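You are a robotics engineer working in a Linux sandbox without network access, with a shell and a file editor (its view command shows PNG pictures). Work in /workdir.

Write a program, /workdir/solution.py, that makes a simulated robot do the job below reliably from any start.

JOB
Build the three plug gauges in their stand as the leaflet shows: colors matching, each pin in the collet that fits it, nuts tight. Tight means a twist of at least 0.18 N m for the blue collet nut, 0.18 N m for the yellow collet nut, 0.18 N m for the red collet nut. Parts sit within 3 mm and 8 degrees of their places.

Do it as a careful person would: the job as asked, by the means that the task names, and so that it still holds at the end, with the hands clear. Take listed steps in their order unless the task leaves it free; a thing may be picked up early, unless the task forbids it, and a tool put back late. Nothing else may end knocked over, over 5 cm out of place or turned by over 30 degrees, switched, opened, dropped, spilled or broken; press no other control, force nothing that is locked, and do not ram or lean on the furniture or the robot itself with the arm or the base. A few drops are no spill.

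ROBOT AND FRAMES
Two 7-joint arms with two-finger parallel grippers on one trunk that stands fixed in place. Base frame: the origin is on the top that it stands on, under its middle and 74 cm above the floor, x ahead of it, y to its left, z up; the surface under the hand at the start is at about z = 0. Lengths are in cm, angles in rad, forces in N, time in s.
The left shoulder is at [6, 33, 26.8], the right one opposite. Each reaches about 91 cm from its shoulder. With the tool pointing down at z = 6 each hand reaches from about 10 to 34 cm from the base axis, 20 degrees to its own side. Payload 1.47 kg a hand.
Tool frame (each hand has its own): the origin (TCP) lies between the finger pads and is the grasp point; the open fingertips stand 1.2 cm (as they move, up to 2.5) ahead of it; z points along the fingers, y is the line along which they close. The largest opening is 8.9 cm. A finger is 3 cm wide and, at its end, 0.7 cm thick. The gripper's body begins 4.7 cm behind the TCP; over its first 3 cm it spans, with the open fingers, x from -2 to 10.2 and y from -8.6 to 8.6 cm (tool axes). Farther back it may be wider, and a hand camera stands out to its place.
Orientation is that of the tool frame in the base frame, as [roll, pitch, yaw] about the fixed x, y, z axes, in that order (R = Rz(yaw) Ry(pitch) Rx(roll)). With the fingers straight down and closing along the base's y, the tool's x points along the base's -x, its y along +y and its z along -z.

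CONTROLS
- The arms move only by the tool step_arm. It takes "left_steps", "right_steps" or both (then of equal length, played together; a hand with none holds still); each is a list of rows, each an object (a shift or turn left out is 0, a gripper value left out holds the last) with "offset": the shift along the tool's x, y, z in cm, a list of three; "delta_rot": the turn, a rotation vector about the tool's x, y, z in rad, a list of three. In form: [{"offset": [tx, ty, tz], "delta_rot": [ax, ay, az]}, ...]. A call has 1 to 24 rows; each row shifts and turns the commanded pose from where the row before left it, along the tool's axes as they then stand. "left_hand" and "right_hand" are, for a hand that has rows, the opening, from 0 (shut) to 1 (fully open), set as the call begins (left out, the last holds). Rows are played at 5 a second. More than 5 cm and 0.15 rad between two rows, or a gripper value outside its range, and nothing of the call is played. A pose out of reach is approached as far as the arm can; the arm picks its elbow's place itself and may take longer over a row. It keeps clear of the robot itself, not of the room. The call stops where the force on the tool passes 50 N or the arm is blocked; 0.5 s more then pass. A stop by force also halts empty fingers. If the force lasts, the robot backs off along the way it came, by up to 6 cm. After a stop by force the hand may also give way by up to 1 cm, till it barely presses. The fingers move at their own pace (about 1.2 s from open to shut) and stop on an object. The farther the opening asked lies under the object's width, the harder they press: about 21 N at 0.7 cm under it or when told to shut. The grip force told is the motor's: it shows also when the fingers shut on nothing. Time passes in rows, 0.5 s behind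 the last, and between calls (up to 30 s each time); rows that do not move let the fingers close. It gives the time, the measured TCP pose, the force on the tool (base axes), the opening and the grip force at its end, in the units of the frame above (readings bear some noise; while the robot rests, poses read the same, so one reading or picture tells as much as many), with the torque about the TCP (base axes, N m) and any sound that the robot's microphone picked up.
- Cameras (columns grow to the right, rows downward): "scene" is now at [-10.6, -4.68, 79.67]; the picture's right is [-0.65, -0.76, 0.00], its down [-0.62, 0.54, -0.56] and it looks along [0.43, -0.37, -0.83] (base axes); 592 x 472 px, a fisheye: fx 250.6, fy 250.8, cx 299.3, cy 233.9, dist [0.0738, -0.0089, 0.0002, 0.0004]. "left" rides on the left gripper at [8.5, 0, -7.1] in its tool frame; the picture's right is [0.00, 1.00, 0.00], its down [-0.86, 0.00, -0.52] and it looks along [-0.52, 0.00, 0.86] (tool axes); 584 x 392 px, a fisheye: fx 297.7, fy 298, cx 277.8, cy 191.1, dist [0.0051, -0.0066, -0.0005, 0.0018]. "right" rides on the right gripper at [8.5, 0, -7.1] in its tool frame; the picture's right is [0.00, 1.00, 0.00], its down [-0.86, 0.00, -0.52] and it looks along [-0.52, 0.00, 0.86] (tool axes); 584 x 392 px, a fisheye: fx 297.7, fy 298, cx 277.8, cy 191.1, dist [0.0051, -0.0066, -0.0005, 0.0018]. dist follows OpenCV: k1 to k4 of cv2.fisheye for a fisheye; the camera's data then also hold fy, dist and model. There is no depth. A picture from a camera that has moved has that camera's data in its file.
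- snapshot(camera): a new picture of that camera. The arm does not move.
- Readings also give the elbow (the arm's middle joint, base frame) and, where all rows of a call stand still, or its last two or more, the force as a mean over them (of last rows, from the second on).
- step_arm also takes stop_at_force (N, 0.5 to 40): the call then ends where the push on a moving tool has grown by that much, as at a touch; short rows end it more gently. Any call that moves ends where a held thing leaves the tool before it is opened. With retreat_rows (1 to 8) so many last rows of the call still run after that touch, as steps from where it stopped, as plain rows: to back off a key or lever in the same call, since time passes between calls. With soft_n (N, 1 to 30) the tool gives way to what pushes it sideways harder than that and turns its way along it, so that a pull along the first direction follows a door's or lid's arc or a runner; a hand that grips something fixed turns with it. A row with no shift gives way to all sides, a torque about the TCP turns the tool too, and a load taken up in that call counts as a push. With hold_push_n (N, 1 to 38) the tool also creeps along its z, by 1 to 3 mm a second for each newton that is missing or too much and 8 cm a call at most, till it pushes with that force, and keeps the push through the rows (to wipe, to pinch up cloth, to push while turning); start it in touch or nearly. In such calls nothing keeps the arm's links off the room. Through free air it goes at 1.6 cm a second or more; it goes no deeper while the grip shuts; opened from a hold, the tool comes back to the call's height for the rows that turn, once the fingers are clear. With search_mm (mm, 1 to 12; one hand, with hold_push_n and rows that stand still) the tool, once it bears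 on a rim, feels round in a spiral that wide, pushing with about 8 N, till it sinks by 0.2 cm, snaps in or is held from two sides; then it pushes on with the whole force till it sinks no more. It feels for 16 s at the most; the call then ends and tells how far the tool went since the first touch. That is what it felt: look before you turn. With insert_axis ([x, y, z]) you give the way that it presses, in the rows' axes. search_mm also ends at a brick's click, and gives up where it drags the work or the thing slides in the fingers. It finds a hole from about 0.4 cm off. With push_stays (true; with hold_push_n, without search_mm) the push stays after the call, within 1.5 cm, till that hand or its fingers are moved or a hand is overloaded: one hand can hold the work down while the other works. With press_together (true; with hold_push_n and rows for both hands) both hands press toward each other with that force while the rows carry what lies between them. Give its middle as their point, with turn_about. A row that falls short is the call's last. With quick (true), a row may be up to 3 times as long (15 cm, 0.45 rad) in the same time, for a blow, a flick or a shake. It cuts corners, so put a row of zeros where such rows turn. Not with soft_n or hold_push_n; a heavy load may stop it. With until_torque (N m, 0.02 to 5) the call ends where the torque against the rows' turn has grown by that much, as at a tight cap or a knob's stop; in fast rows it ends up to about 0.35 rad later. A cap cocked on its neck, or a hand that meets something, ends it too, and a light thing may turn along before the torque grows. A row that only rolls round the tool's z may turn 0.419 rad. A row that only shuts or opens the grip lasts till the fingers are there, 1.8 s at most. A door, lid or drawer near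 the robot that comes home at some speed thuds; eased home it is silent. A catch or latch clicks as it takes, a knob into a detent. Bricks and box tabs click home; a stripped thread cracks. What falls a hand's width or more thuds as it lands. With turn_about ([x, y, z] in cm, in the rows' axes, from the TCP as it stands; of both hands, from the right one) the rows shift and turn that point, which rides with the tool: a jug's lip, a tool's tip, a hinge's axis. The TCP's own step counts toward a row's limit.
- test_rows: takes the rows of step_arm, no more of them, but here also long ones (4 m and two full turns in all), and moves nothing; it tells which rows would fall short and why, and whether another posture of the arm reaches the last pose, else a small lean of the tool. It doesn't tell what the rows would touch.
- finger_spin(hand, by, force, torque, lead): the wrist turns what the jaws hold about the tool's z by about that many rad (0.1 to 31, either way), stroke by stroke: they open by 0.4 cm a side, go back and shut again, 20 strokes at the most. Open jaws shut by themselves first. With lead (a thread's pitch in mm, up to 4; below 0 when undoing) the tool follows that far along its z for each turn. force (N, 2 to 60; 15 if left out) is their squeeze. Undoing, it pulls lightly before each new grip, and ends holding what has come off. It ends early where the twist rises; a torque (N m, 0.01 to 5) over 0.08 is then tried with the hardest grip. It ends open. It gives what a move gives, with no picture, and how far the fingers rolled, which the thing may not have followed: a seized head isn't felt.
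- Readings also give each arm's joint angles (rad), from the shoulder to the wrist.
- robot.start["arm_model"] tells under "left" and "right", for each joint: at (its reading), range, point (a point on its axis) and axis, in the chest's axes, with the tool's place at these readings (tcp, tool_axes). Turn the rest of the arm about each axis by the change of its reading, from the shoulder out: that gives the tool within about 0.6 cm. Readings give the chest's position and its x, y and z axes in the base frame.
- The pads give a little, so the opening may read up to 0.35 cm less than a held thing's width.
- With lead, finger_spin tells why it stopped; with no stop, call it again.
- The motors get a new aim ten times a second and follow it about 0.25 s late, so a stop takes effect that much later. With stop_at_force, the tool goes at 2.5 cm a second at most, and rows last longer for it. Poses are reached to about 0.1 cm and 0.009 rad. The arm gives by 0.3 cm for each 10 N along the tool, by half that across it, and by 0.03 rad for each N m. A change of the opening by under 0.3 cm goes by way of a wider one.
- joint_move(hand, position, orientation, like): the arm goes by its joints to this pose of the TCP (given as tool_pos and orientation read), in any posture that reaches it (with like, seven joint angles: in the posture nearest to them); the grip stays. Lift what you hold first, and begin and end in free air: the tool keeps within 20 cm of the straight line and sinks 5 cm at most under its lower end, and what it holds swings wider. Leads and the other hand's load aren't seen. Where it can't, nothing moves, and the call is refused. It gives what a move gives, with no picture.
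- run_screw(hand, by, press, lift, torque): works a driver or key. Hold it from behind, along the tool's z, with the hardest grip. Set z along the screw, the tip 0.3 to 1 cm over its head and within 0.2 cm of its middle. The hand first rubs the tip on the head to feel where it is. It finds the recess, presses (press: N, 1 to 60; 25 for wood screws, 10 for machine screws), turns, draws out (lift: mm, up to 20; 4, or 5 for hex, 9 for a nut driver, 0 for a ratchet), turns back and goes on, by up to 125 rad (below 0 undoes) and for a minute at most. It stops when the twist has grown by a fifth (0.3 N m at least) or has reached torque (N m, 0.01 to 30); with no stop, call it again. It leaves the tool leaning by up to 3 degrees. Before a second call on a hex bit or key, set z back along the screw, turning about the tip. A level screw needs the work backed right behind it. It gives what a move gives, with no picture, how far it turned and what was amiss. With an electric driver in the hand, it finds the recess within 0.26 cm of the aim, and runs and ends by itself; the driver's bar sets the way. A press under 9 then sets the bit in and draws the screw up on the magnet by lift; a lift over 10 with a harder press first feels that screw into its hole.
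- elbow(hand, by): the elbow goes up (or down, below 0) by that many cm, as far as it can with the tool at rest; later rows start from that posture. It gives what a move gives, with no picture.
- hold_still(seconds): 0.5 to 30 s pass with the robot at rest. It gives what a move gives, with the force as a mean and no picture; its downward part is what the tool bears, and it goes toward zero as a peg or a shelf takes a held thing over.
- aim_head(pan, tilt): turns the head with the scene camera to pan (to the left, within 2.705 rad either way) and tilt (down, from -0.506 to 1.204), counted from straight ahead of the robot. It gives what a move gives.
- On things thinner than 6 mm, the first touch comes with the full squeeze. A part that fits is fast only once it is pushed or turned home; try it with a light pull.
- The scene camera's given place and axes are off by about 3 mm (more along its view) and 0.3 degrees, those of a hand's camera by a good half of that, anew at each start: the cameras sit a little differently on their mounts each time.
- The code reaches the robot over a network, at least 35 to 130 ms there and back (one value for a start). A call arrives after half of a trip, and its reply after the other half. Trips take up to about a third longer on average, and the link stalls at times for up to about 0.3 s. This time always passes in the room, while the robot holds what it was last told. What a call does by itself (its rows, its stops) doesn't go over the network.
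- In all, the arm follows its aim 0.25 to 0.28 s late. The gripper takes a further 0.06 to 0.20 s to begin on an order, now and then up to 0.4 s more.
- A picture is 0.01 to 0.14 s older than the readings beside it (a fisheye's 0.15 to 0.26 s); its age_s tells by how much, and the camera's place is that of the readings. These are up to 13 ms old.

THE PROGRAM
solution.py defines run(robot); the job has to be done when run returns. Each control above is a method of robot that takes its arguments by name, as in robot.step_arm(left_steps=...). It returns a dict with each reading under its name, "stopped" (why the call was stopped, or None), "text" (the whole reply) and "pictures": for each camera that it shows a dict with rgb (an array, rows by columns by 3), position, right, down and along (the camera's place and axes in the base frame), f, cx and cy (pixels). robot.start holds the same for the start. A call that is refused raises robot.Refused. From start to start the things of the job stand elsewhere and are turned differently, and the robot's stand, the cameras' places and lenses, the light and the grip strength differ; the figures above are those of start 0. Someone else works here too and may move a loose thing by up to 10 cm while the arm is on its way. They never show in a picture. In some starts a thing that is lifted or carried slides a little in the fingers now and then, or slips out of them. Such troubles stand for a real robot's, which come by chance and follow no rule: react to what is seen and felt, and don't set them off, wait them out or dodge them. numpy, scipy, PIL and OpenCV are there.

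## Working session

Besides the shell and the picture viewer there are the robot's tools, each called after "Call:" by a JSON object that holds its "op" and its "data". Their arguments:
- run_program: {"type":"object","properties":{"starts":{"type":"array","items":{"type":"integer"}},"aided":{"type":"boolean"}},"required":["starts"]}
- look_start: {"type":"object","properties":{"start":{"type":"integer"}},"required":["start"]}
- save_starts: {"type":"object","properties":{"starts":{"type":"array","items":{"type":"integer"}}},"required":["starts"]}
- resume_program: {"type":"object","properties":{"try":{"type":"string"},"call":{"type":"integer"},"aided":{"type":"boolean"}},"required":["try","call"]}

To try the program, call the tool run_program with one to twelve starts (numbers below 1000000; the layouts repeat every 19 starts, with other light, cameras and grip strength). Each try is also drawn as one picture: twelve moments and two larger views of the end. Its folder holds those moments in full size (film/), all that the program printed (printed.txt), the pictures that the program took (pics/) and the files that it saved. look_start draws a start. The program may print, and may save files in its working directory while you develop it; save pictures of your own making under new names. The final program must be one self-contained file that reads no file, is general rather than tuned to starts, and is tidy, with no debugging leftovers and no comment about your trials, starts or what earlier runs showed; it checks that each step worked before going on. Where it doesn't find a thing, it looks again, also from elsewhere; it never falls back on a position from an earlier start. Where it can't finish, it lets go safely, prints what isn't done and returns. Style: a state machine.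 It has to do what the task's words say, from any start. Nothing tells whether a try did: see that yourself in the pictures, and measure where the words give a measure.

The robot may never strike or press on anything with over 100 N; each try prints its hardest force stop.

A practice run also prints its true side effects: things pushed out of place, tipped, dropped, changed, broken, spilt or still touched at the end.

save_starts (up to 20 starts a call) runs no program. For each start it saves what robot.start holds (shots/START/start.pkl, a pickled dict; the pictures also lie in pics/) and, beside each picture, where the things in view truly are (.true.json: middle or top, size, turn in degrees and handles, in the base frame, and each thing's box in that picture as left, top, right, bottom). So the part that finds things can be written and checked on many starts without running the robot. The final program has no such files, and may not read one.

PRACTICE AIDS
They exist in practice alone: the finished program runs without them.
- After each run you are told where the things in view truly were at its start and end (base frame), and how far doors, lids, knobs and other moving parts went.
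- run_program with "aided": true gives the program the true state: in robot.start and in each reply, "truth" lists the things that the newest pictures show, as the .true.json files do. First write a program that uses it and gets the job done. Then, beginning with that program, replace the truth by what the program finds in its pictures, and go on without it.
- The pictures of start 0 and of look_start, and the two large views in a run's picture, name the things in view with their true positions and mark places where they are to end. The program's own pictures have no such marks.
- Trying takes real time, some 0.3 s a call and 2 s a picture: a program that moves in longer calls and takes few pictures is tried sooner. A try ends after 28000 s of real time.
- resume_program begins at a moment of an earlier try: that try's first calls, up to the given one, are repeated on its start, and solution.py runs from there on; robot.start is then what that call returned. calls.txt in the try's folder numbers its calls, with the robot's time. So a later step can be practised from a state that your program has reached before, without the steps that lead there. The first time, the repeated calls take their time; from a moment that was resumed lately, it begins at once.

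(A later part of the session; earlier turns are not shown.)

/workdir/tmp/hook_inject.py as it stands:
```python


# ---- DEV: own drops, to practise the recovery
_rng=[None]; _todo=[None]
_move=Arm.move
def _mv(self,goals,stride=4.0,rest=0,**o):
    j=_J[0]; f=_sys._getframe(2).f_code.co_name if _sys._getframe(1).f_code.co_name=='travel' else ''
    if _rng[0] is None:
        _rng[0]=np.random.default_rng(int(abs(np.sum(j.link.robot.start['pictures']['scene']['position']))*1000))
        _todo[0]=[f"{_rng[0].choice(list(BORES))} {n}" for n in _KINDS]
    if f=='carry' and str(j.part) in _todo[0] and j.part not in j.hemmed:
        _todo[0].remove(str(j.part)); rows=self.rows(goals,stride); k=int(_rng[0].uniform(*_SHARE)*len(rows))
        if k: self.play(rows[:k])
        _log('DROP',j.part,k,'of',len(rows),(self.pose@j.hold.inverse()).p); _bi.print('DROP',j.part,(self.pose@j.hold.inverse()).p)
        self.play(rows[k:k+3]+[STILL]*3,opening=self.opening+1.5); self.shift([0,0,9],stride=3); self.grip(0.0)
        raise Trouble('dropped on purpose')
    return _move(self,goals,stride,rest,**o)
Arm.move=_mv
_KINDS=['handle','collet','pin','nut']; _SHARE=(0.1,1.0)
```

```bash
cd /workdir; ls; ls src tmp runs | head -150; wc -l src/*; cat tmp/build.sh
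```

```text
old
pics
runs
shots
solution.py
src
start0
tmp
runs:
002_start1
003_start9
004_start9
005_start9
006_start9
007_start9
008_start9
009_start9
010_start0
010_start1
011_start11
011_start14
011_start21
011_start22
011_start24
011_start26
011_start29
011_start32
011_start34
011_start4
011_start6
011_start8
012_start12
012_start16
012_start18
012_start28
012_start36
013_start7
014_start38
014_start39
014_start41
014_start46
014_start49
014_start52
015_start45
015_start47
015_start48
015_start50
016_start47
017_start38
017_start39
017_start46
017_start49
017_start52
017_start54
018_start59
018_start60
018_start61
018_start62
018_start63
018_start64
018_start67
018_start69

src:
00_head.py
05_const.py
10_geometry.py
20_outline.py
25_things.py
30_arm.py
35_sight.py
40_bench.py
50_plan.py
60_job.py

tmp:
a.png
build.sh
cam.py
dev.py
dims.py
dims2.py
dr.py
exp1.py
exp2.py
exp3.py
exp4.py
exp5.py
exp_base.py
grp0.png
grp1.png
grp2.png
grp3.png
hold0.pkl
hold1.pkl
hook.py
hook_drop.py
hook_inject.py
layouts.py
lg.sh
lib0.py
mont.py
rd1.txt
rd2.txt
redump.py
rl.py
sol017.py
st.py
sv.py
t1.py
t10.py
t11.py
t2.py
t20.py
t21.py
t22.py
t23.py
t24.py
t3.py
t30.py
t31.py
t32.py
t33.py
t34.py
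t35.py
t36.py
t4.py
t5.py
t6.py
t7.py
t8.py
t9.py
   12 src/00_head.py
   15 src/05_const.py
  223 src/10_geometry.py
  107 src/20_outline.py
  128 src/25_things.py
  199 src/30_arm.py
  145 src/35_sight.py
  282 src/40_bench.py
  183 src/50_plan.py
  522 src/60_job.py
 1816 total
#!/bin/sh
cd /workdir
if [ "$1" = final ]; then cat src/*.py > solution.py; elif [ "$1" = inject ]; then cat src/*.py tmp/hook.py tmp/hook_inject.py > solution.py; else cat src/*.py tmp/hook.py > solution.py; fi
python3 -c "import ast;ast.parse(open('solution.py').read())" && wc -l solution.py; python3 -m pyflakes solution.py 2>/dev/null | head
```

```bash
cd /workdir; cat src/00_head.py src/05_const.py src/10_geometry.py src/20_outline.py
```

```text
"""Builds the three plug gauges in their stand, in the order of the leaflet."""

import collections
import contextlib
import copy
import itertools

import cv2
import numpy as np
from scipy import ndimage, spatial
from scipy.spatial.transform import Rotation

BORES = {"blue": 0.8, "yellow": 1.0, "red": 1.2}  # cm, as printed on the stand and the leaflet
TWIST = 0.26      # N m put on a nut; 0.18 is tight
PITCH = 0.15      # cm, of the nuts' thread
NUT_HOME = 8.4    # height of a tight nut's foot

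MAX_OPENING = 8.9
WRIST = 24.7      # from the TCP back to the wrist
SHOULDER = 26.8
UPPER_ARM, FOREARM, WRIST_OFFSET = 29.8, 35.1, 7.6
REST_POSTURE = [-0.4, -0.5, 0.0, 2.1, -0.3, 1.7, -2.1]
SLACK = 1.8       # by how much the fingers open wider than a part
ROOMY = 2.0       # a gap that is wide enough for any move
LIFT = 3.3        # a part is carried this high, just clear of the small parts, where the way is free
PATIENCE = 10     # setbacks with one part before it is given up
STILL = {"offset": [0.0, 0.0, 0.0]}
# ----------------------------------------------------------------------------
# Geometry: poses, the fisheye camera and convex solids
# ----------------------------------------------------------------------------

def unit(v):
    v = np.asarray(v, float)
    return v / (np.linalg.norm(v, axis=-1, keepdims=True) + 1e-12)


def wrap(angle, period=2 * np.pi):
    return (angle + period / 2) % period - period / 2


def turn(x=0.0, y=0.0, z=0.0):
    """Rotation matrix of a rotation vector."""
    return Rotation.from_rotvec([x, y, z]).as_matrix()


def rotvec(matrix):
    return Rotation.from_matrix(matrix).as_rotvec()


def best_first(items):
    """Tuples that begin with a score, the highest first."""
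    return sorted(items, key=lambda item: -item[0])


def cheapest_first(items):
    """Tuples that begin with a cost, the lowest first."""
    return sorted(items, key=lambda item: item[0])


class Pose:
    """A rigid frame: position p (cm) and axes R."""

    def __init__(self, p=(0, 0, 0), R=None):
        self.p = np.array(p, float)
        self.R = np.eye(3) if R is None else np.array(R, float)

    def __matmul__(self, other):
        return Pose(self.p + self.R @ other.p, self.R @ other.R)

    def inverse(self):
        return Pose(-self.R.T @ self.p, self.R.T)

    def apply(self, points):
        return np.asarray(points, float) @ self.R.T + self.p

    def local(self, points):
        return (np.asarray(points, float) - self.p) @ self.R

    def shifted(self, x=0.0, y=0.0, z=0.0):
        return Pose(self.p + [x, y, z], self.R)

    def at_height(self, z):
        return Pose([self.p[0], self.p[1], z], self.R)

    def nudged(self, step):
        """Shifted by step[:3] and turned by step[3:], along the parent's axes."""
        return Pose(self.p + step[:3], turn(*step[3:]) @ self.R)

    @property
    def yaw(self):
        """Heading, taken from the y axis so that it also serves for a tool."""
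        return np.arctan2(-self.R[0, 1], self.R[1, 1])

    @property
    def lean(self):
        """Of a tool from straight down, positive with the camera on the upper side."""
        return np.arctan2(self.R[2, 0], -self.R[2, 2])

    def angle_to(self, other):
        return np.linalg.norm(rotvec(self.R.T @ other.R))


def upright(x, y, z=0.0, yaw=0.0):
    return Pose([x, y, z], turn(z=yaw))


def tool_down(x, y, z, yaw=0.0, lean=0.0):
    """Fingers down; at yaw 0 the camera is on the robot's side and looks ahead."""
    return Pose([x, y, z], turn(z=yaw) @ np.diag([-1.0, 1.0, -1.0]) @ turn(y=lean))


class View:
    """A picture and the fisheye camera that took it."""

    def __init__(self, picture, pose=None):
        self.rgb = np.ascontiguousarray(picture["rgb"]).astype(np.float32)
        axes = np.array([picture["right"], picture["down"], picture["along"]], float).T
        self.pose = pose or Pose(picture["position"], Rotation.from_matrix(axes).as_matrix())
        self.focal = np.array([picture["f"], picture.get("fy", picture["f"])], float)
        self.centre = np.array([picture["cx"], picture["cy"]], float)
        self.fisheye = picture.get("model") == "fisheye"
        self.dist = np.array(picture["dist"][:4], float) if self.fisheye else np.zeros(4)
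        self.size = np.array(self.rgb.shape[1::-1])
        self.blockers = []

    def _stretch(self, angle):
        if not self.fisheye:
            return np.tan(np.minimum(angle, 1.5)) / angle
        a, k = angle * angle, self.dist
        return 1 + a * (k[0] + a * (k[1] + a * (k[2] + a * k[3])))

    def project(self, points, pose=None):
        q = (pose or self.pose).local(points)
        radius = np.hypot(q[..., 0], q[..., 1]) + 1e-9
        angle = np.arctan2(radius, q[..., 2])
        scale = angle * self._stretch(angle) / radius
        return q[..., :2] * scale[..., None] * self.focal + self.centre

    def rays(self, pixels):
        m = (np.asarray(pixels, float) - self.centre) / self.focal
        radius = np.linalg.norm(m, axis=-1) + 1e-9
        angle = radius if self.fisheye else np.arctan(radius)
        for _ in range(6 * self.fisheye):
            angle = radius / self._stretch(angle)
        side = m * (np.sin(angle) / radius)[..., None]
        return np.concatenate([side, np.cos(angle)[..., None]], -1) @ self.pose.R.T

    def on_level(self, pixels, z):
        rays = self.rays(pixels)
        return self.pose.p + rays * ((z - self.pose.p[2]) / np.minimum(rays[..., 2], -1e-3))[..., None]

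    def inside(self, pixels, margin=3):
        within = np.all((pixels >= margin) & (pixels <= self.size - 1 - margin), axis=-1)
        return within & (np.linalg.norm((pixels - self.centre) / self.focal, axis=-1) < 1.03)

    def sample(self, image, pixels):
        flat = np.asarray(pixels, np.float32).reshape(-1, pixels.shape[-2], 2)
        values = cv2.remap(image, flat[..., 0], flat[..., 1], cv2.INTER_LINEAR,
                           borderMode=cv2.BORDER_REPLICATE)
        return values.reshape(pixels.shape[:-1] + image.shape[2:])

    def hidden(self, points):
        """Which points lie behind one of the known blockers."""
        result = np.zeros(len(points), bool)
        for pose, solids in self.blockers:
            eye, local = pose.local(self.pose.p), pose.local(points)
            for solid in solids:
                result |= solid.entry(eye, local) < 0.995
        return result


class Solid:
    """The convex body between two rings of corners, both anticlockwise from above."""

    def __init__(self, low, high):
        low, high = np.array(low, float), np.array(high, float)
        n = len(low)
        ring, after = np.arange(n), (np.arange(n) + 1) % n
        sides = unit(np.cross(low[after] - low, high - low))
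        cap = unit(np.cross(low[1] - low[0], low[2] - low[1]))
        self.corners = np.vstack([low, high])
        self.normals = np.vstack([sides, -cap, cap])
        self.offsets = np.sum(self.normals * np.vstack([low, low[0], high[0]]), axis=1)
        self.starts = np.vstack([low, high, low[after]])
        self.ends = np.vstack([low[after], high[after], high[after]])
        self.faces = np.column_stack([np.tile(ring, 3), np.r_[[n] * n, [n + 1] * n, after]])

    def contour(self, eye, spacing):
        """Points on the outline as seen from eye, and the outward direction at each."""
        facing = self.normals @ eye > self.offsets
        edges = np.flatnonzero(facing[self.faces[:, 0]] != facing[self.faces[:, 1]])
        points, along, index = points_along(self.starts[edges], self.ends[edges], spacing)
        outward = unit(np.cross(along, points - eye))
        side = np.sum(outward * self.normals[self.faces[edges][index]].sum(axis=1), axis=1)
        return points, outward * np.sign(side)[:, None], along

    def entry(self, eye, points):
        """Where the ray from eye (0) through each point (1) enters; inf if it misses."""
        slope = (points - eye) @ self.normals.T
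        reach = (self.offsets - self.normals @ eye) / np.where(np.abs(slope) < 1e-9, 1e-9, slope)
        enter = np.where(slope < 0, reach, 0.0).max(axis=1)
        leave = np.where(slope >= 0, reach, np.inf).min(axis=1)
        return np.where(enter < leave, enter, np.inf)

    def surface(self, spacing):
        """Points spread over the sides and the top."""
        low, high = np.split(self.corners, 2)
        rings = [low + (high - low) * share for share in spaced(np.linalg.norm(high - low, axis=1).max(), spacing)]
        middle = high.mean(axis=0)
        rings += [middle + (high - middle) * share
                  for share in spaced(np.abs(self.normals[:-2] @ middle - self.offsets[:-2]).max(), spacing)[:-1]]
        points = np.vstack([np.vstack([corners, points_along(corners, np.roll(corners, -1, axis=0), spacing / 2)[0]])
                            for corners in rings])
        return points[np.unique(np.round(points / spacing / 0.7), axis=0, return_index=True)[1]]

    def distance(self, points):
        """How far the points are outside (a little too low near the edges)."""
        return (points @ self.normals.T - self.offsets).max(axis=-1)


def spaced(length, spacing):
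    """Shares from 0 to 1 that cut a length into steps of at most spacing."""
    return np.linspace(0, 1, int(np.ceil(length / spacing)) + 1)


def points_along(starts, ends, spacing):
    """Evenly spread points on segments, their directions and the segment of each."""
    counts = np.maximum(1, np.round(np.linalg.norm(ends - starts, axis=1) / spacing)).astype(int)
    index = np.repeat(np.arange(len(starts)), counts)
    share = (np.arange(len(index)) - np.repeat(np.cumsum(counts) - counts, counts) + 0.5) / counts[index]
    return starts[index] + (ends - starts)[index] * share[:, None], unit(ends - starts)[index], index


def ring(width, z, sides=32, at=(0, 0)):
    """A regular polygon, `width` across its flats, with a corner on the x axis."""
    angles = np.arange(sides) * 2 * np.pi / sides
    radius = width / 2 / np.cos(np.pi / sides) ** (1 if sides < 12 else 0.67)
    return np.column_stack([at[0] + radius * np.cos(angles), at[1] + radius * np.sin(angles), np.full(sides, z)])


def column(width, z0, z1, sides=32, at=(0, 0), top_width=None):
    return Solid(ring(width, z0, sides, at), ring(top_width or width, z1, sides, at))


def rectangle(x0, x1, y0, y1, z):
    return np.array([[x0, y0, z], [x1, y0, z], [x1, y1, z], [x0, y1, z]], float)


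def box(x0, x1, y0, y1, z0, z1):
    return Solid(rectangle(x0, x1, y0, y1, z0), rectangle(x0, x1, y0, y1, z1))


# ----------------------------------------------------------------------------
# Fitting the outline of a known shape to the edges in pictures
# ----------------------------------------------------------------------------

class Shape:
    """Solids whose joint outline shows, and level polygons that show from where they run anticlockwise."""

    def __init__(self, solids, marks=(), plain=(), spacing=0.15):
        self.solids, self.marks, self.plain = list(solids), list(marks), list(plain)
        self.spacing = spacing
        self.body = self.solids + self.plain

    def edges(self, eye):
        """Visible edge points, their outward directions and their tangents."""
        found = [np.zeros((3, 0, 3))]
        for solid in self.solids:
            points, outward, along = solid.contour(eye, self.spacing)
            keep = np.ones(len(points), bool)
            for other in self.body:
                if other is not solid:
                    entry = other.entry(eye, points + 0.03 * outward)
                    keep &= np.isinf(entry) if other in self.solids else entry > 0.995
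            found.append((points[keep], outward[keep], along[keep]))
        for mark in self.marks:
            normal = unit(np.cross(mark[1] - mark[0], mark[2] - mark[1]))
            if unit(eye - mark[0]) @ normal > 0.2:
                points, along, _ = points_along(mark, np.roll(mark, -1, axis=0), self.spacing)
                keep = np.all([solid.entry(eye, points + 0.1 * normal) > 0.995 for solid in self.body], axis=0)
                found.append((points[keep], np.cross(along[keep], normal), along[keep]))
        return [np.vstack(part) for part in zip(*found)]


class Edges:
    """The edges of one picture that lie next to a shape's projected outline."""

    def __init__(self, view, camera, shape, pose, reach):
        points, outward, along = shape.edges(pose.local(camera.p))
        world = pose.apply(points)
        pixels = view.project(world, camera)
        self.total = len(points)
        keep = view.inside(pixels, reach + 2) & ~view.hidden(world)
        points, outward, along, pixels = points[keep], outward[keep], along[keep], pixels[keep]
        tangent = view.project(pose.apply(points + 0.02 * along), camera) - pixels
        normal = unit(tangent[:, ::-1] * [1, -1])
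        beside = view.project(pose.apply(points + 0.02 * outward), camera) - pixels
        normal *= np.sign(np.sum(normal * beside, axis=1))[:, None]
        self.points, self.normal = points, normal
        self.pixels, self.weight = pixels, np.zeros(len(points))
        if len(points):
            self._search(view, reach)

    def _search(self, view, reach):
        steps = np.arange(-reach - 1, reach + 1.01, 0.5)
        line = self.pixels[:, None] + steps[:, None] * self.normal[:, None]
        aside = self.normal[:, None, ::-1] * [1, -1]
        profile = sum(view.sample(view.rgb, line + k * aside) for k in (-1, 0, 1)) / 3
        slope = np.linalg.norm(profile[:, 2:] - profile[:, :-2], axis=2)
        slope = ndimage.gaussian_filter1d(slope, 0.8, axis=1, mode="nearest")
        left, mid, right = slope[:, :-2], slope[:, 1:-1], slope[:, 2:]
        where = steps[2:-2]
        score = mid * ((mid > left) & (mid >= right)) * np.exp(-0.5 * (where / reach) ** 2)
        rows, best = np.arange(len(score)), score.argmax(axis=1)
        a, b, c = left[rows, best], mid[rows, best], right[rows, best]
        shift = where[best] + 0.25 * np.clip((c - a) / np.maximum(2 * b - a - c, 1e-6), -1, 1)
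        self.pixels = self.pixels + shift[:, None] * self.normal
        self.weight = (score[rows, best] > 0) * np.clip((b - 2.0) / 8.0, 0, 1)

    def misfit(self, view, camera, pose):
        return np.sum((view.project(pose.apply(self.points), camera) - self.pixels) * self.normal, axis=1)


class Fit:
    """Adjusts parameters, about zero with the given spread, till outlines meet edges.

    arrange(parameters) lists (view, camera pose, shape, shape pose).
    """

    def __init__(self, arrange, spread, reaches=(4, 3, 2, 2), start=None):
        spread = np.r_[spread, 0.3]  # the last one: pixels by which blur fattens a shape
        x = np.r_[np.zeros(len(spread) - 1) if start is None else start, 0.0]
        for reach in reaches:
            edges = [Edges(*item, reach) for item in arrange(x[:-1])]
            trust = np.concatenate([e.weight for e in edges])

            def misfit(x):
                return x[-1] + np.concatenate([e.misfit(view, camera, pose) for e, (view, camera, _, pose)
                                               in zip(edges, arrange(x[:-1]))])

            error = misfit(x)
            slopes = np.column_stack([(misfit(x + step) - error) * 1e3 for step in np.diag(spread) / 1e3])
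            step = np.zeros(len(x))
            for width in (reach, reach / 2, reach / 4):
                weight = trust / (1 + ((error + slopes @ step) / width) ** 2) ** 2
                normal = slopes.T @ (slopes * weight[:, None]) + np.eye(len(x))
                step = -np.linalg.solve(normal, slopes.T @ (weight * error) + x / spread)
            x = x + step * spread
        error = misfit(x)
        self.x = x[:-1]
        self.support = float(np.sum(trust * (np.abs(error) < 0.8))) / max(len(error), 1)
        self.seen = len(error) / max(sum(e.total for e in edges), 1)


def best_fit(arrange, spread, starts, reaches=(4, 3, 2, 2)):
    """The best of the fits from several starts."""
    return max((Fit(arrange, spread, reaches, start) for start in starts), key=lambda fit: fit.support)
```

```bash
cd /workdir; cat src/25_things.py src/30_arm.py
```

```text
# ----------------------------------------------------------------------------
# The things of the job (cm). A part's frame is at its foot, z along its axis.
# ----------------------------------------------------------------------------

def standing(pose):
    return abs(pose.R[2, 2]) > 0.7


def heading(pose):
    """Which way the axis of a lying part points."""
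    return np.arctan2(pose.R[1, 2], pose.R[0, 2])


class Part:
    """A part of one gauge: its shape, how it is held, where it goes, and where it is."""

    def __init__(self, colour, name, solids, marks, zone, pinch, mouth, seat, painted=None, sides=0, slope=0.0):
        self.colour, self.name, self.sides = colour, name, sides
        self.tint = "steel" if name == "pin" else colour
        self.shape = Shape(solids, marks, spacing=0.12)
        self.coarse = Shape(solids, spacing=0.3)
        self.paint = Shape(painted or solids, spacing=0.3)
        self.points = np.vstack([solid.surface(0.5) for solid in solids])
        self.corners = np.vstack([solid.corners for solid in solids])
        self.corners[self.corners[:, 2] < 0.15, 2] = 0.0
        self.height = self.corners[:, 2].max()
        self.middle = np.array([0, 0, self.height / 2])
        self.zone = zone    # the stretch of its axis on which the pads bear
        self.pinch = pinch  # and the point on the axis that is best held 1 cm deep in them
        self.mouth = mouth  # the foot's height over the table where it starts to go in
        self.seat = seat    # and where it is home
        self.slope = slope  # of its axis when it lies
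        self.pose = None    # as long as it hasn't been found
        self.doubtful = False  # it has to be looked at from close by before it is taken
        self.seated = self.held = False
        self.leads = []     # places at which to look for it if it is missing
        self.tried = []     # tool poses that have been used on it
        self.setbacks = 0

    def __str__(self):
        return f"{self.colour} {self.name}"

    def width(self, hold):
        """Between the pads of a tool that has this pose in its frame."""
        return np.ptp(self.corners @ hold.R[:, 1])

    def floor(self, pose):
        return pose.apply(self.corners)[:, 2].min()

    def resting(self, axes, spot):
        """Its pose with these axes when it rests with its middle over a spot."""
        pose = Pose(-axes @ self.middle, axes)
        return pose.shifted(*spot).shifted(z=-self.floor(pose))

    def lying(self, yaw):
        return turn(z=yaw) @ turn(y=np.pi / 2 - self.slope) @ turn(z=np.pi / 2)

    def rests(self):
        """Its axes in all the ways in which it can rest on a level top."""
        yaws = np.linspace(0, 2 * np.pi, int(max(16, 4.5 * self.height)), endpoint=False)
        upturned = [] if self.name == "pin" else [turn(y=np.pi)]
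        return [np.eye(3)] + upturned + [self.lying(yaw) for yaw in yaws]

    def propped(self, pose):
        """This pose with either end raised, as if that lay on something."""
        for end, tilt in itertools.product((0, self.height), (0.2, 0.4)):
            hinge, axis = Pose(pose.apply([0, 0, end])), np.cross([0, 0, 1 if end else -1], pose.R[:, 2])
            yield hinge @ Pose(R=turn(*axis * tilt)) @ hinge.inverse() @ pose

    def levelled(self, pose):
        """The exact rest that a measured pose comes close to, if there is one."""
        spot = np.r_[pose.apply(self.middle)[:2], min(LEVELS, key=lambda z: abs(z - self.floor(pose)))]
        for axes in (turn(z=pose.yaw), turn(z=pose.yaw) @ turn(y=np.pi), self.lying(heading(pose))):
            if self.apart(self.resting(axes, spot), pose) < 0.3:
                return self.resting(axes, spot)
        return pose

    def apart(self, pose, other):
        """How far its ends move from one pose to the other."""
        ends = np.array([[0, 0, 0], 2 * self.middle])
        return np.linalg.norm(pose.apply(ends) - other.apply(ends), axis=1).max()

    def aspects(self, pose):
        """The poses that are all the same to it: either end of a lying pin may become its foot."""
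        if self.name == "pin" and not standing(pose):
            return [pose, pose @ Pose(2 * self.middle, turn(x=np.pi))]
        return [pose]


def gauge_parts(colour):
    """The parts of one gauge, in the order in which they go in."""
    bore, grip = BORES[colour], column(2.38, 0.1, 5.85, 6)
    return [Part(colour, "handle", [grip, column(2.28, 5.85, 8.05), column(2.28, 8.05, 8.2, top_width=2.08)],
                 [ring(1.62, 8.13)], zone=(0.2, 5.8), pinch=4.7, mouth=3.8, seat=1.2,
                 painted=[grip, column(2.28, 5.85, 6.7)], sides=6),
            Part(colour, "collet", [column(1.57, 0.08, 2.05), column(2.06, 2.05, 2.87)],
                 [ring(bore + 0.04, 2.81), ring(bore + 0.04, 0.14)[::-1]],
                 zone=(2.05, 2.85), pinch=2.2, mouth=9.4, seat=7.38, slope=0.122),
            Part(colour, "pin", [column(bore, 0.05, PIN_LENGTH)], [],
                 zone=(0.1, 6.25), pinch=5.4, mouth=10.25, seat=7.2),
            Part(colour, "nut", [column(3.14, 0.04, 1.87), column(3.04, 1.87, 2.22, top_width=2.82)],
                 [ring(bore + 0.3, 2.19), ring(2.4, 0.07)[::-1]], zone=(0.05, 1.85), pinch=1.37, mouth=13.6, seat=8.85)]


PIN_LENGTH = 6.35
SOCKETS = (8.0, 0.0, -8.0)  # along the stand's y; its x points away from the labels
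PLATE = box(-4.2, 3.0, -13.2, 13.2, 0.0, 1.2)
STAND = Shape([column(4.0, 1.2, 3.8, 6, at=(0, y)) for y in SOCKETS],
              [rectangle(-3.9, -2.7, y + y0, y + y1, 1.22) for y in SOCKETS for y0, y1 in ((-2.7, 0.9), (0.95, 2.8))],
              plain=[PLATE], spacing=0.3)
SWATCH = box(-3.9, -2.7, 0.95, 2.8, 1.2, 1.22)  # the colour on a label, from its socket

HOLES = (-4.5, 0.0, 4.5)  # along the pin block's x
HOLE_FLOOR = 0.5
BLOCK = box(-7.2, 7.2, -2.5, 2.5, 0.0, 2.6)
LEAFLET = Solid(rectangle(-9.7, 9.7, -21, 21, 0.0), rectangle(-0.3, 0.3, -21, 21, 26.5))
HEAD_POST = [column(10.4, 0, 4.6), column(7.5, 4.6, 9), box(-12, 7.5, -2.7, 2.7, 9, 11.1),
             Solid(ring(4.6, 11, at=(-1.5, 0)), ring(4.6, 60, at=(-12.5, 0)))]
ARM_BASE = [column(12.8, 0, 2), column(10, 2, 17), column(13, 17, 33)]
LEVELS = (0.0, 1.2, 2.6, 3.8)  # of the table, the stand's plate, the block and the sockets


def block_shape(holes):
    """The pin block with pins in it; holes tells the hole of each pin by its colour."""
    pins = [column(BORES[colour], 2.6, HOLE_FLOOR + PIN_LENGTH, at=(x, 0)) for colour, x in holes.items()]
    return Shape(pins, [BLOCK.corners[4:]], plain=[BLOCK], spacing=0.2)


# ----------------------------------------------------------------------------
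# The arms
# ----------------------------------------------------------------------------

class Trouble(Exception):
    """A step did not work; the state machine decides how to go on."""


class Link:
    """The robot's controls, with the newest readings kept."""

    def __init__(self, robot):
        self.robot, self.readings = robot, robot.start

    def __call__(self, control, **arguments):
        try:
            reply = getattr(self.robot, control)(**arguments)
        except self.robot.Refused as refusal:
            raise Trouble(f"{control} was refused: {refusal}") from None
        if "left_tool_pos" in reply:
            self.readings = reply
        return reply


def fingertips(opening):
    """How far the fingertips stand ahead of the TCP."""
    return np.sqrt(5.5 ** 2 - (opening / 2 - 0.9) ** 2) - 2.99


def hand_boxes(opening):
    """The room that the gripper takes in its tool frame, as rows of x0, x1, y0, y1, z0, z1."""
    half, tip = opening / 2, fingertips(opening)
    finger = [(1.5, 0.0, 0.8, tip - 1.2, tip), (1.5, 0.0, 1.4, tip - 3.2, tip - 1.2),
              (1.7, 0.0, 2.8, tip - 4.4, tip - 3.2), (1.9, 0.0, 4.2, tip - 7.6, tip - 4.4)]
    boxes = [[-x, x, *sorted((side * (half + y0), side * (half + y1))), z0, z1]
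             for side in (-1, 1) for x, y0, y1, z0, z1 in finger]
    span = max(half + 4.2, 5.6)
    return np.array(boxes + [[-2.0, 2.0, -span, span, -11.0, -4.7], [0.0, 10.2, -4.6, 4.6, -11.0, -4.7],
                             [-4.0, 4.0, -5.2, 5.2, -19.0, -7.7], [-6.0, 6.0, -6.0, 6.0, -30.0, -19.0]])


class Arm:
    """One arm with its gripper and its camera."""

    def __init__(self, link, name):
        self.link, self.name = link, name
        model = link.robot.start["arm_model"][name]
        self.base = np.array(model["point"][0][:2], float)
        self.side = np.sign(self.base[1])
        self.wrist_sense = -np.sign(np.dot(model["axis"][6], model["tool_axes"][2]))
        self.mount = self.pose.inverse() @ View(link.robot.start["pictures"][name]).pose

    def reading(self, what):
        return self.link.readings[f"{self.name}_{what}"]

    @property
    def pose(self):
        axes = Rotation.from_euler("xyz", self.reading("orientation")).as_matrix()
        return Pose(self.reading("tool_pos"), axes)

    @property
    def opening(self):
        return float(self.reading("opening"))

    def polar(self, point):
        """Distance and bearing of a point from this arm's base."""
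        x, y = point[:2] - self.base
        return np.hypot(x, y), np.arctan2(y, x)

    def limbs(self, pose):
        """The arm at a tool pose with its elbow up: the elbow, the wrist, the forearm's roll, the hand's twist."""
        shoulder, axis = np.r_[self.base, SHOULDER], pose.R[:, 2]
        flange = pose.apply([0, 0, -WRIST])
        offset = unit((flange - shoulder) * [1, 1, 0])
        for _ in range(3):
            wrist = flange - WRIST_OFFSET * offset
            reach, line = np.linalg.norm(wrist - shoulder), unit(wrist - shoulder)
            along, hinge = (UPPER_ARM ** 2 - FOREARM ** 2 + reach ** 2) / (2 * reach), unit([line[1], -line[0], 0])
            elbow = shoulder + along * line + np.sqrt(max(UPPER_ARM ** 2 - along ** 2, 0)) * np.cross(hinge, line)
            forearm = unit(wrist - elbow - 0.22 * np.cross(hinge, wrist - elbow))
            offset = unit(forearm - axis * (forearm @ axis))
        roll = np.arccos(np.clip(np.cross(axis, offset) @ hinge, -1, 1))
        return elbow, wrist, roll, np.arctan2(offset @ pose.R[:, 1], offset @ pose.R[:, 0])

    def strain(self, pose):
        """How awkward a pose is for the arm: 0 is easy, inf out of the question."""
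        reach = np.linalg.norm(pose.apply([0, 0, -WRIST]) - [*self.base, SHOULDER])
        if not 16 < reach < 73:
            return np.inf
        roll, twist = np.abs(self.limbs(pose)[2:])
        if roll > 1.9 or twist > 2.7:
            return np.inf
        return max(25 - reach, 0) / 3 + max(reach - 58, 0) / 5 + 3 * max(twist - 2.2, 0) + 3 * max(roll - 1.2, 0)

    def forearm_gap(self, pose, points):
        """How far the forearm stays from these points, its own base aside."""
        elbow, wrist = self.limbs(pose)[:2]
        points = points[(points[:, 2] > wrist[2] - 8) & (np.linalg.norm(points[:, :2] - self.base, axis=1) > 8)]
        along = np.clip((points - wrist) @ (elbow - wrist) / FOREARM ** 2, 0, 1)
        return np.linalg.norm(points - wrist - np.outer(along, elbow - wrist), axis=1).min(initial=np.inf) - 5.0

    def stance(self, radius, outward, z, swivel, lean=0.0):
        """A tool pose given about the base, mirrored for the two arms."""
        bearing = self.side * outward
        x, y = self.base + radius * np.array([np.cos(bearing), np.sin(bearing)])
        return tool_down(x, y, z, bearing + self.side * swivel, lean)

    def sweep(self, start, goal, nearest=22, step=8.0):
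        """Poses from start to goal that pass in front of the base and stay within the wrist's range."""
        (r0, a0), (r1, a1) = self.polar(start.p), self.polar(goal.p)
        twist = self.limbs(start)[3]
        if np.allclose(start.p[:2], self.pose.p[:2]) and start.angle_to(self.pose) < 0.01:
            joint = self.wrist_sense * self.reading("joint angles")[6]
            twist = joint + wrap(twist - joint)
        spin = a1 - a0 + self.limbs(goal)[3] - twist
        spin += wrap(goal.yaw - start.yaw - spin)
        lean0, lean1 = turn(z=-start.yaw) @ start.R, turn(z=-goal.yaw) @ goal.R
        span = np.clip(abs(a1 - a0), 1e-3, 3.0)
        count = int(np.clip(max(span / 0.25, abs(spin) / 0.8, np.linalg.norm(goal.p - start.p) / step), 1, 12))
        poses = []
        for share in np.arange(1, count) / count:
            radius = np.sin(span) / (np.sin(span * (1 - share)) / r0 + np.sin(span * share) / r1)
            radius, bearing = max(radius, nearest), a0 + (a1 - a0) * share
            x, y = self.base + radius * np.array([np.cos(bearing), np.sin(bearing)])
            lean = lean0 @ turn(*rotvec(lean0.T @ lean1) * share)
            poses.append(Pose([x, y, start.p[2] + (goal.p[2] - start.p[2]) * share],
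                              turn(z=start.yaw + spin * share) @ lean))
        return poses + [goal]

    def rows(self, goals, stride, twist=0.14):
        rows, start = [], self.pose
        for goal in goals:
            shift, spin = goal.p - start.p, rotvec(start.R.T @ goal.R)
            count = int(max(1, np.ceil(np.linalg.norm(shift) / stride), np.ceil(np.linalg.norm(spin) / twist)))
            for k in range(count):
                offset = (start.R @ turn(*spin * k / count)).T @ shift / count
                rows.append({"offset": offset.tolist(), "delta_rot": (spin / count).tolist()})
            start = goal
        return rows

    def reaches(self, goals):
        """Whether the arm can follow these poses, as far as one test goes."""
        rows = self.rows(goals, 400, 4)[:24]
        count = np.sum(np.cumsum([np.linalg.norm(row["delta_rot"]) for row in rows]) < 12.4)
        reply = self.link("test_rows", **{f"{self.name}_steps": rows[:count]})
        return "every row is in reach" in reply["text"]

    def play(self, rows, opening=None, **options):
        """Plays rows; returns why they were stopped, if they were."""
        if opening is not None:
            options[f"{self.name}_hand"] = float(np.clip(opening / MAX_OPENING, 0, 1))
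        for first in range(0, len(rows), 24):
            stopped = self.link("step_arm", **{f"{self.name}_steps": rows[first:first + 24]}, **options)["stopped"]
            if stopped:
                return stopped
        return None

    def move(self, goals, stride=4.0, rest=0, **options):
        stopped = self.play(self.rows(goals, stride) + [STILL] * rest, **options)
        if stopped or np.linalg.norm(self.pose.p - goals[-1].p) > 1.5 or self.pose.angle_to(goals[-1]) > 0.08:
            raise Trouble(f"the {self.name} arm did not get there ({stopped or 'out of reach'})")

    def settle(self, goal, tolerance=0.07):
        """Corrects in small steps till the tool stands at goal."""
        for _ in range(5):
            if np.linalg.norm((goal.p - self.pose.p) * [1, 1, 0.4]) < tolerance and self.pose.angle_to(goal) < 0.012:
                break
            self.move([goal], stride=0.6, rest=1)

    def shift(self, offset, stride=1.0, **options):
        """A straight move along the base's axes; returns why it was stopped, if it was."""
        return self.play(self.rows([self.pose.shifted(*offset)], stride), **options)

    def grip(self, opening):
        self.play([STILL] * 3, opening=opening)
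        for _ in range(4):
            before = self.opening
            self.play([STILL])
            if abs(self.opening - before) < 0.06:
                break

    def straighten(self):
        """Brings the elbow up over the shoulder, with the tool where it is."""
        if np.abs(np.subtract(self.reading("joint angles"), REST_POSTURE)[:3]).max() > 0.6:
            with contextlib.suppress(Trouble):
                self.link("joint_move", hand=self.name, position=self.reading("tool_pos"),
                          orientation=self.reading("orientation"), like=REST_POSTURE)

    def look(self):
        """A picture from the resting hand, with its fingers marked as hiding things."""
        self.play([STILL] * 2)
        picture = self.link("snapshot", camera=self.name)["pictures"][self.name]
        view = View(picture, self.pose @ self.mount)
        view.tool = self.pose
        fingers = hand_boxes(self.opening)[:9] + [-0.1, 0.1, -0.03, 0.03, -0.1, 0.1]
        view.blockers = [(view.tool, [box(*limits) for limits in fingers])]
        return view
```

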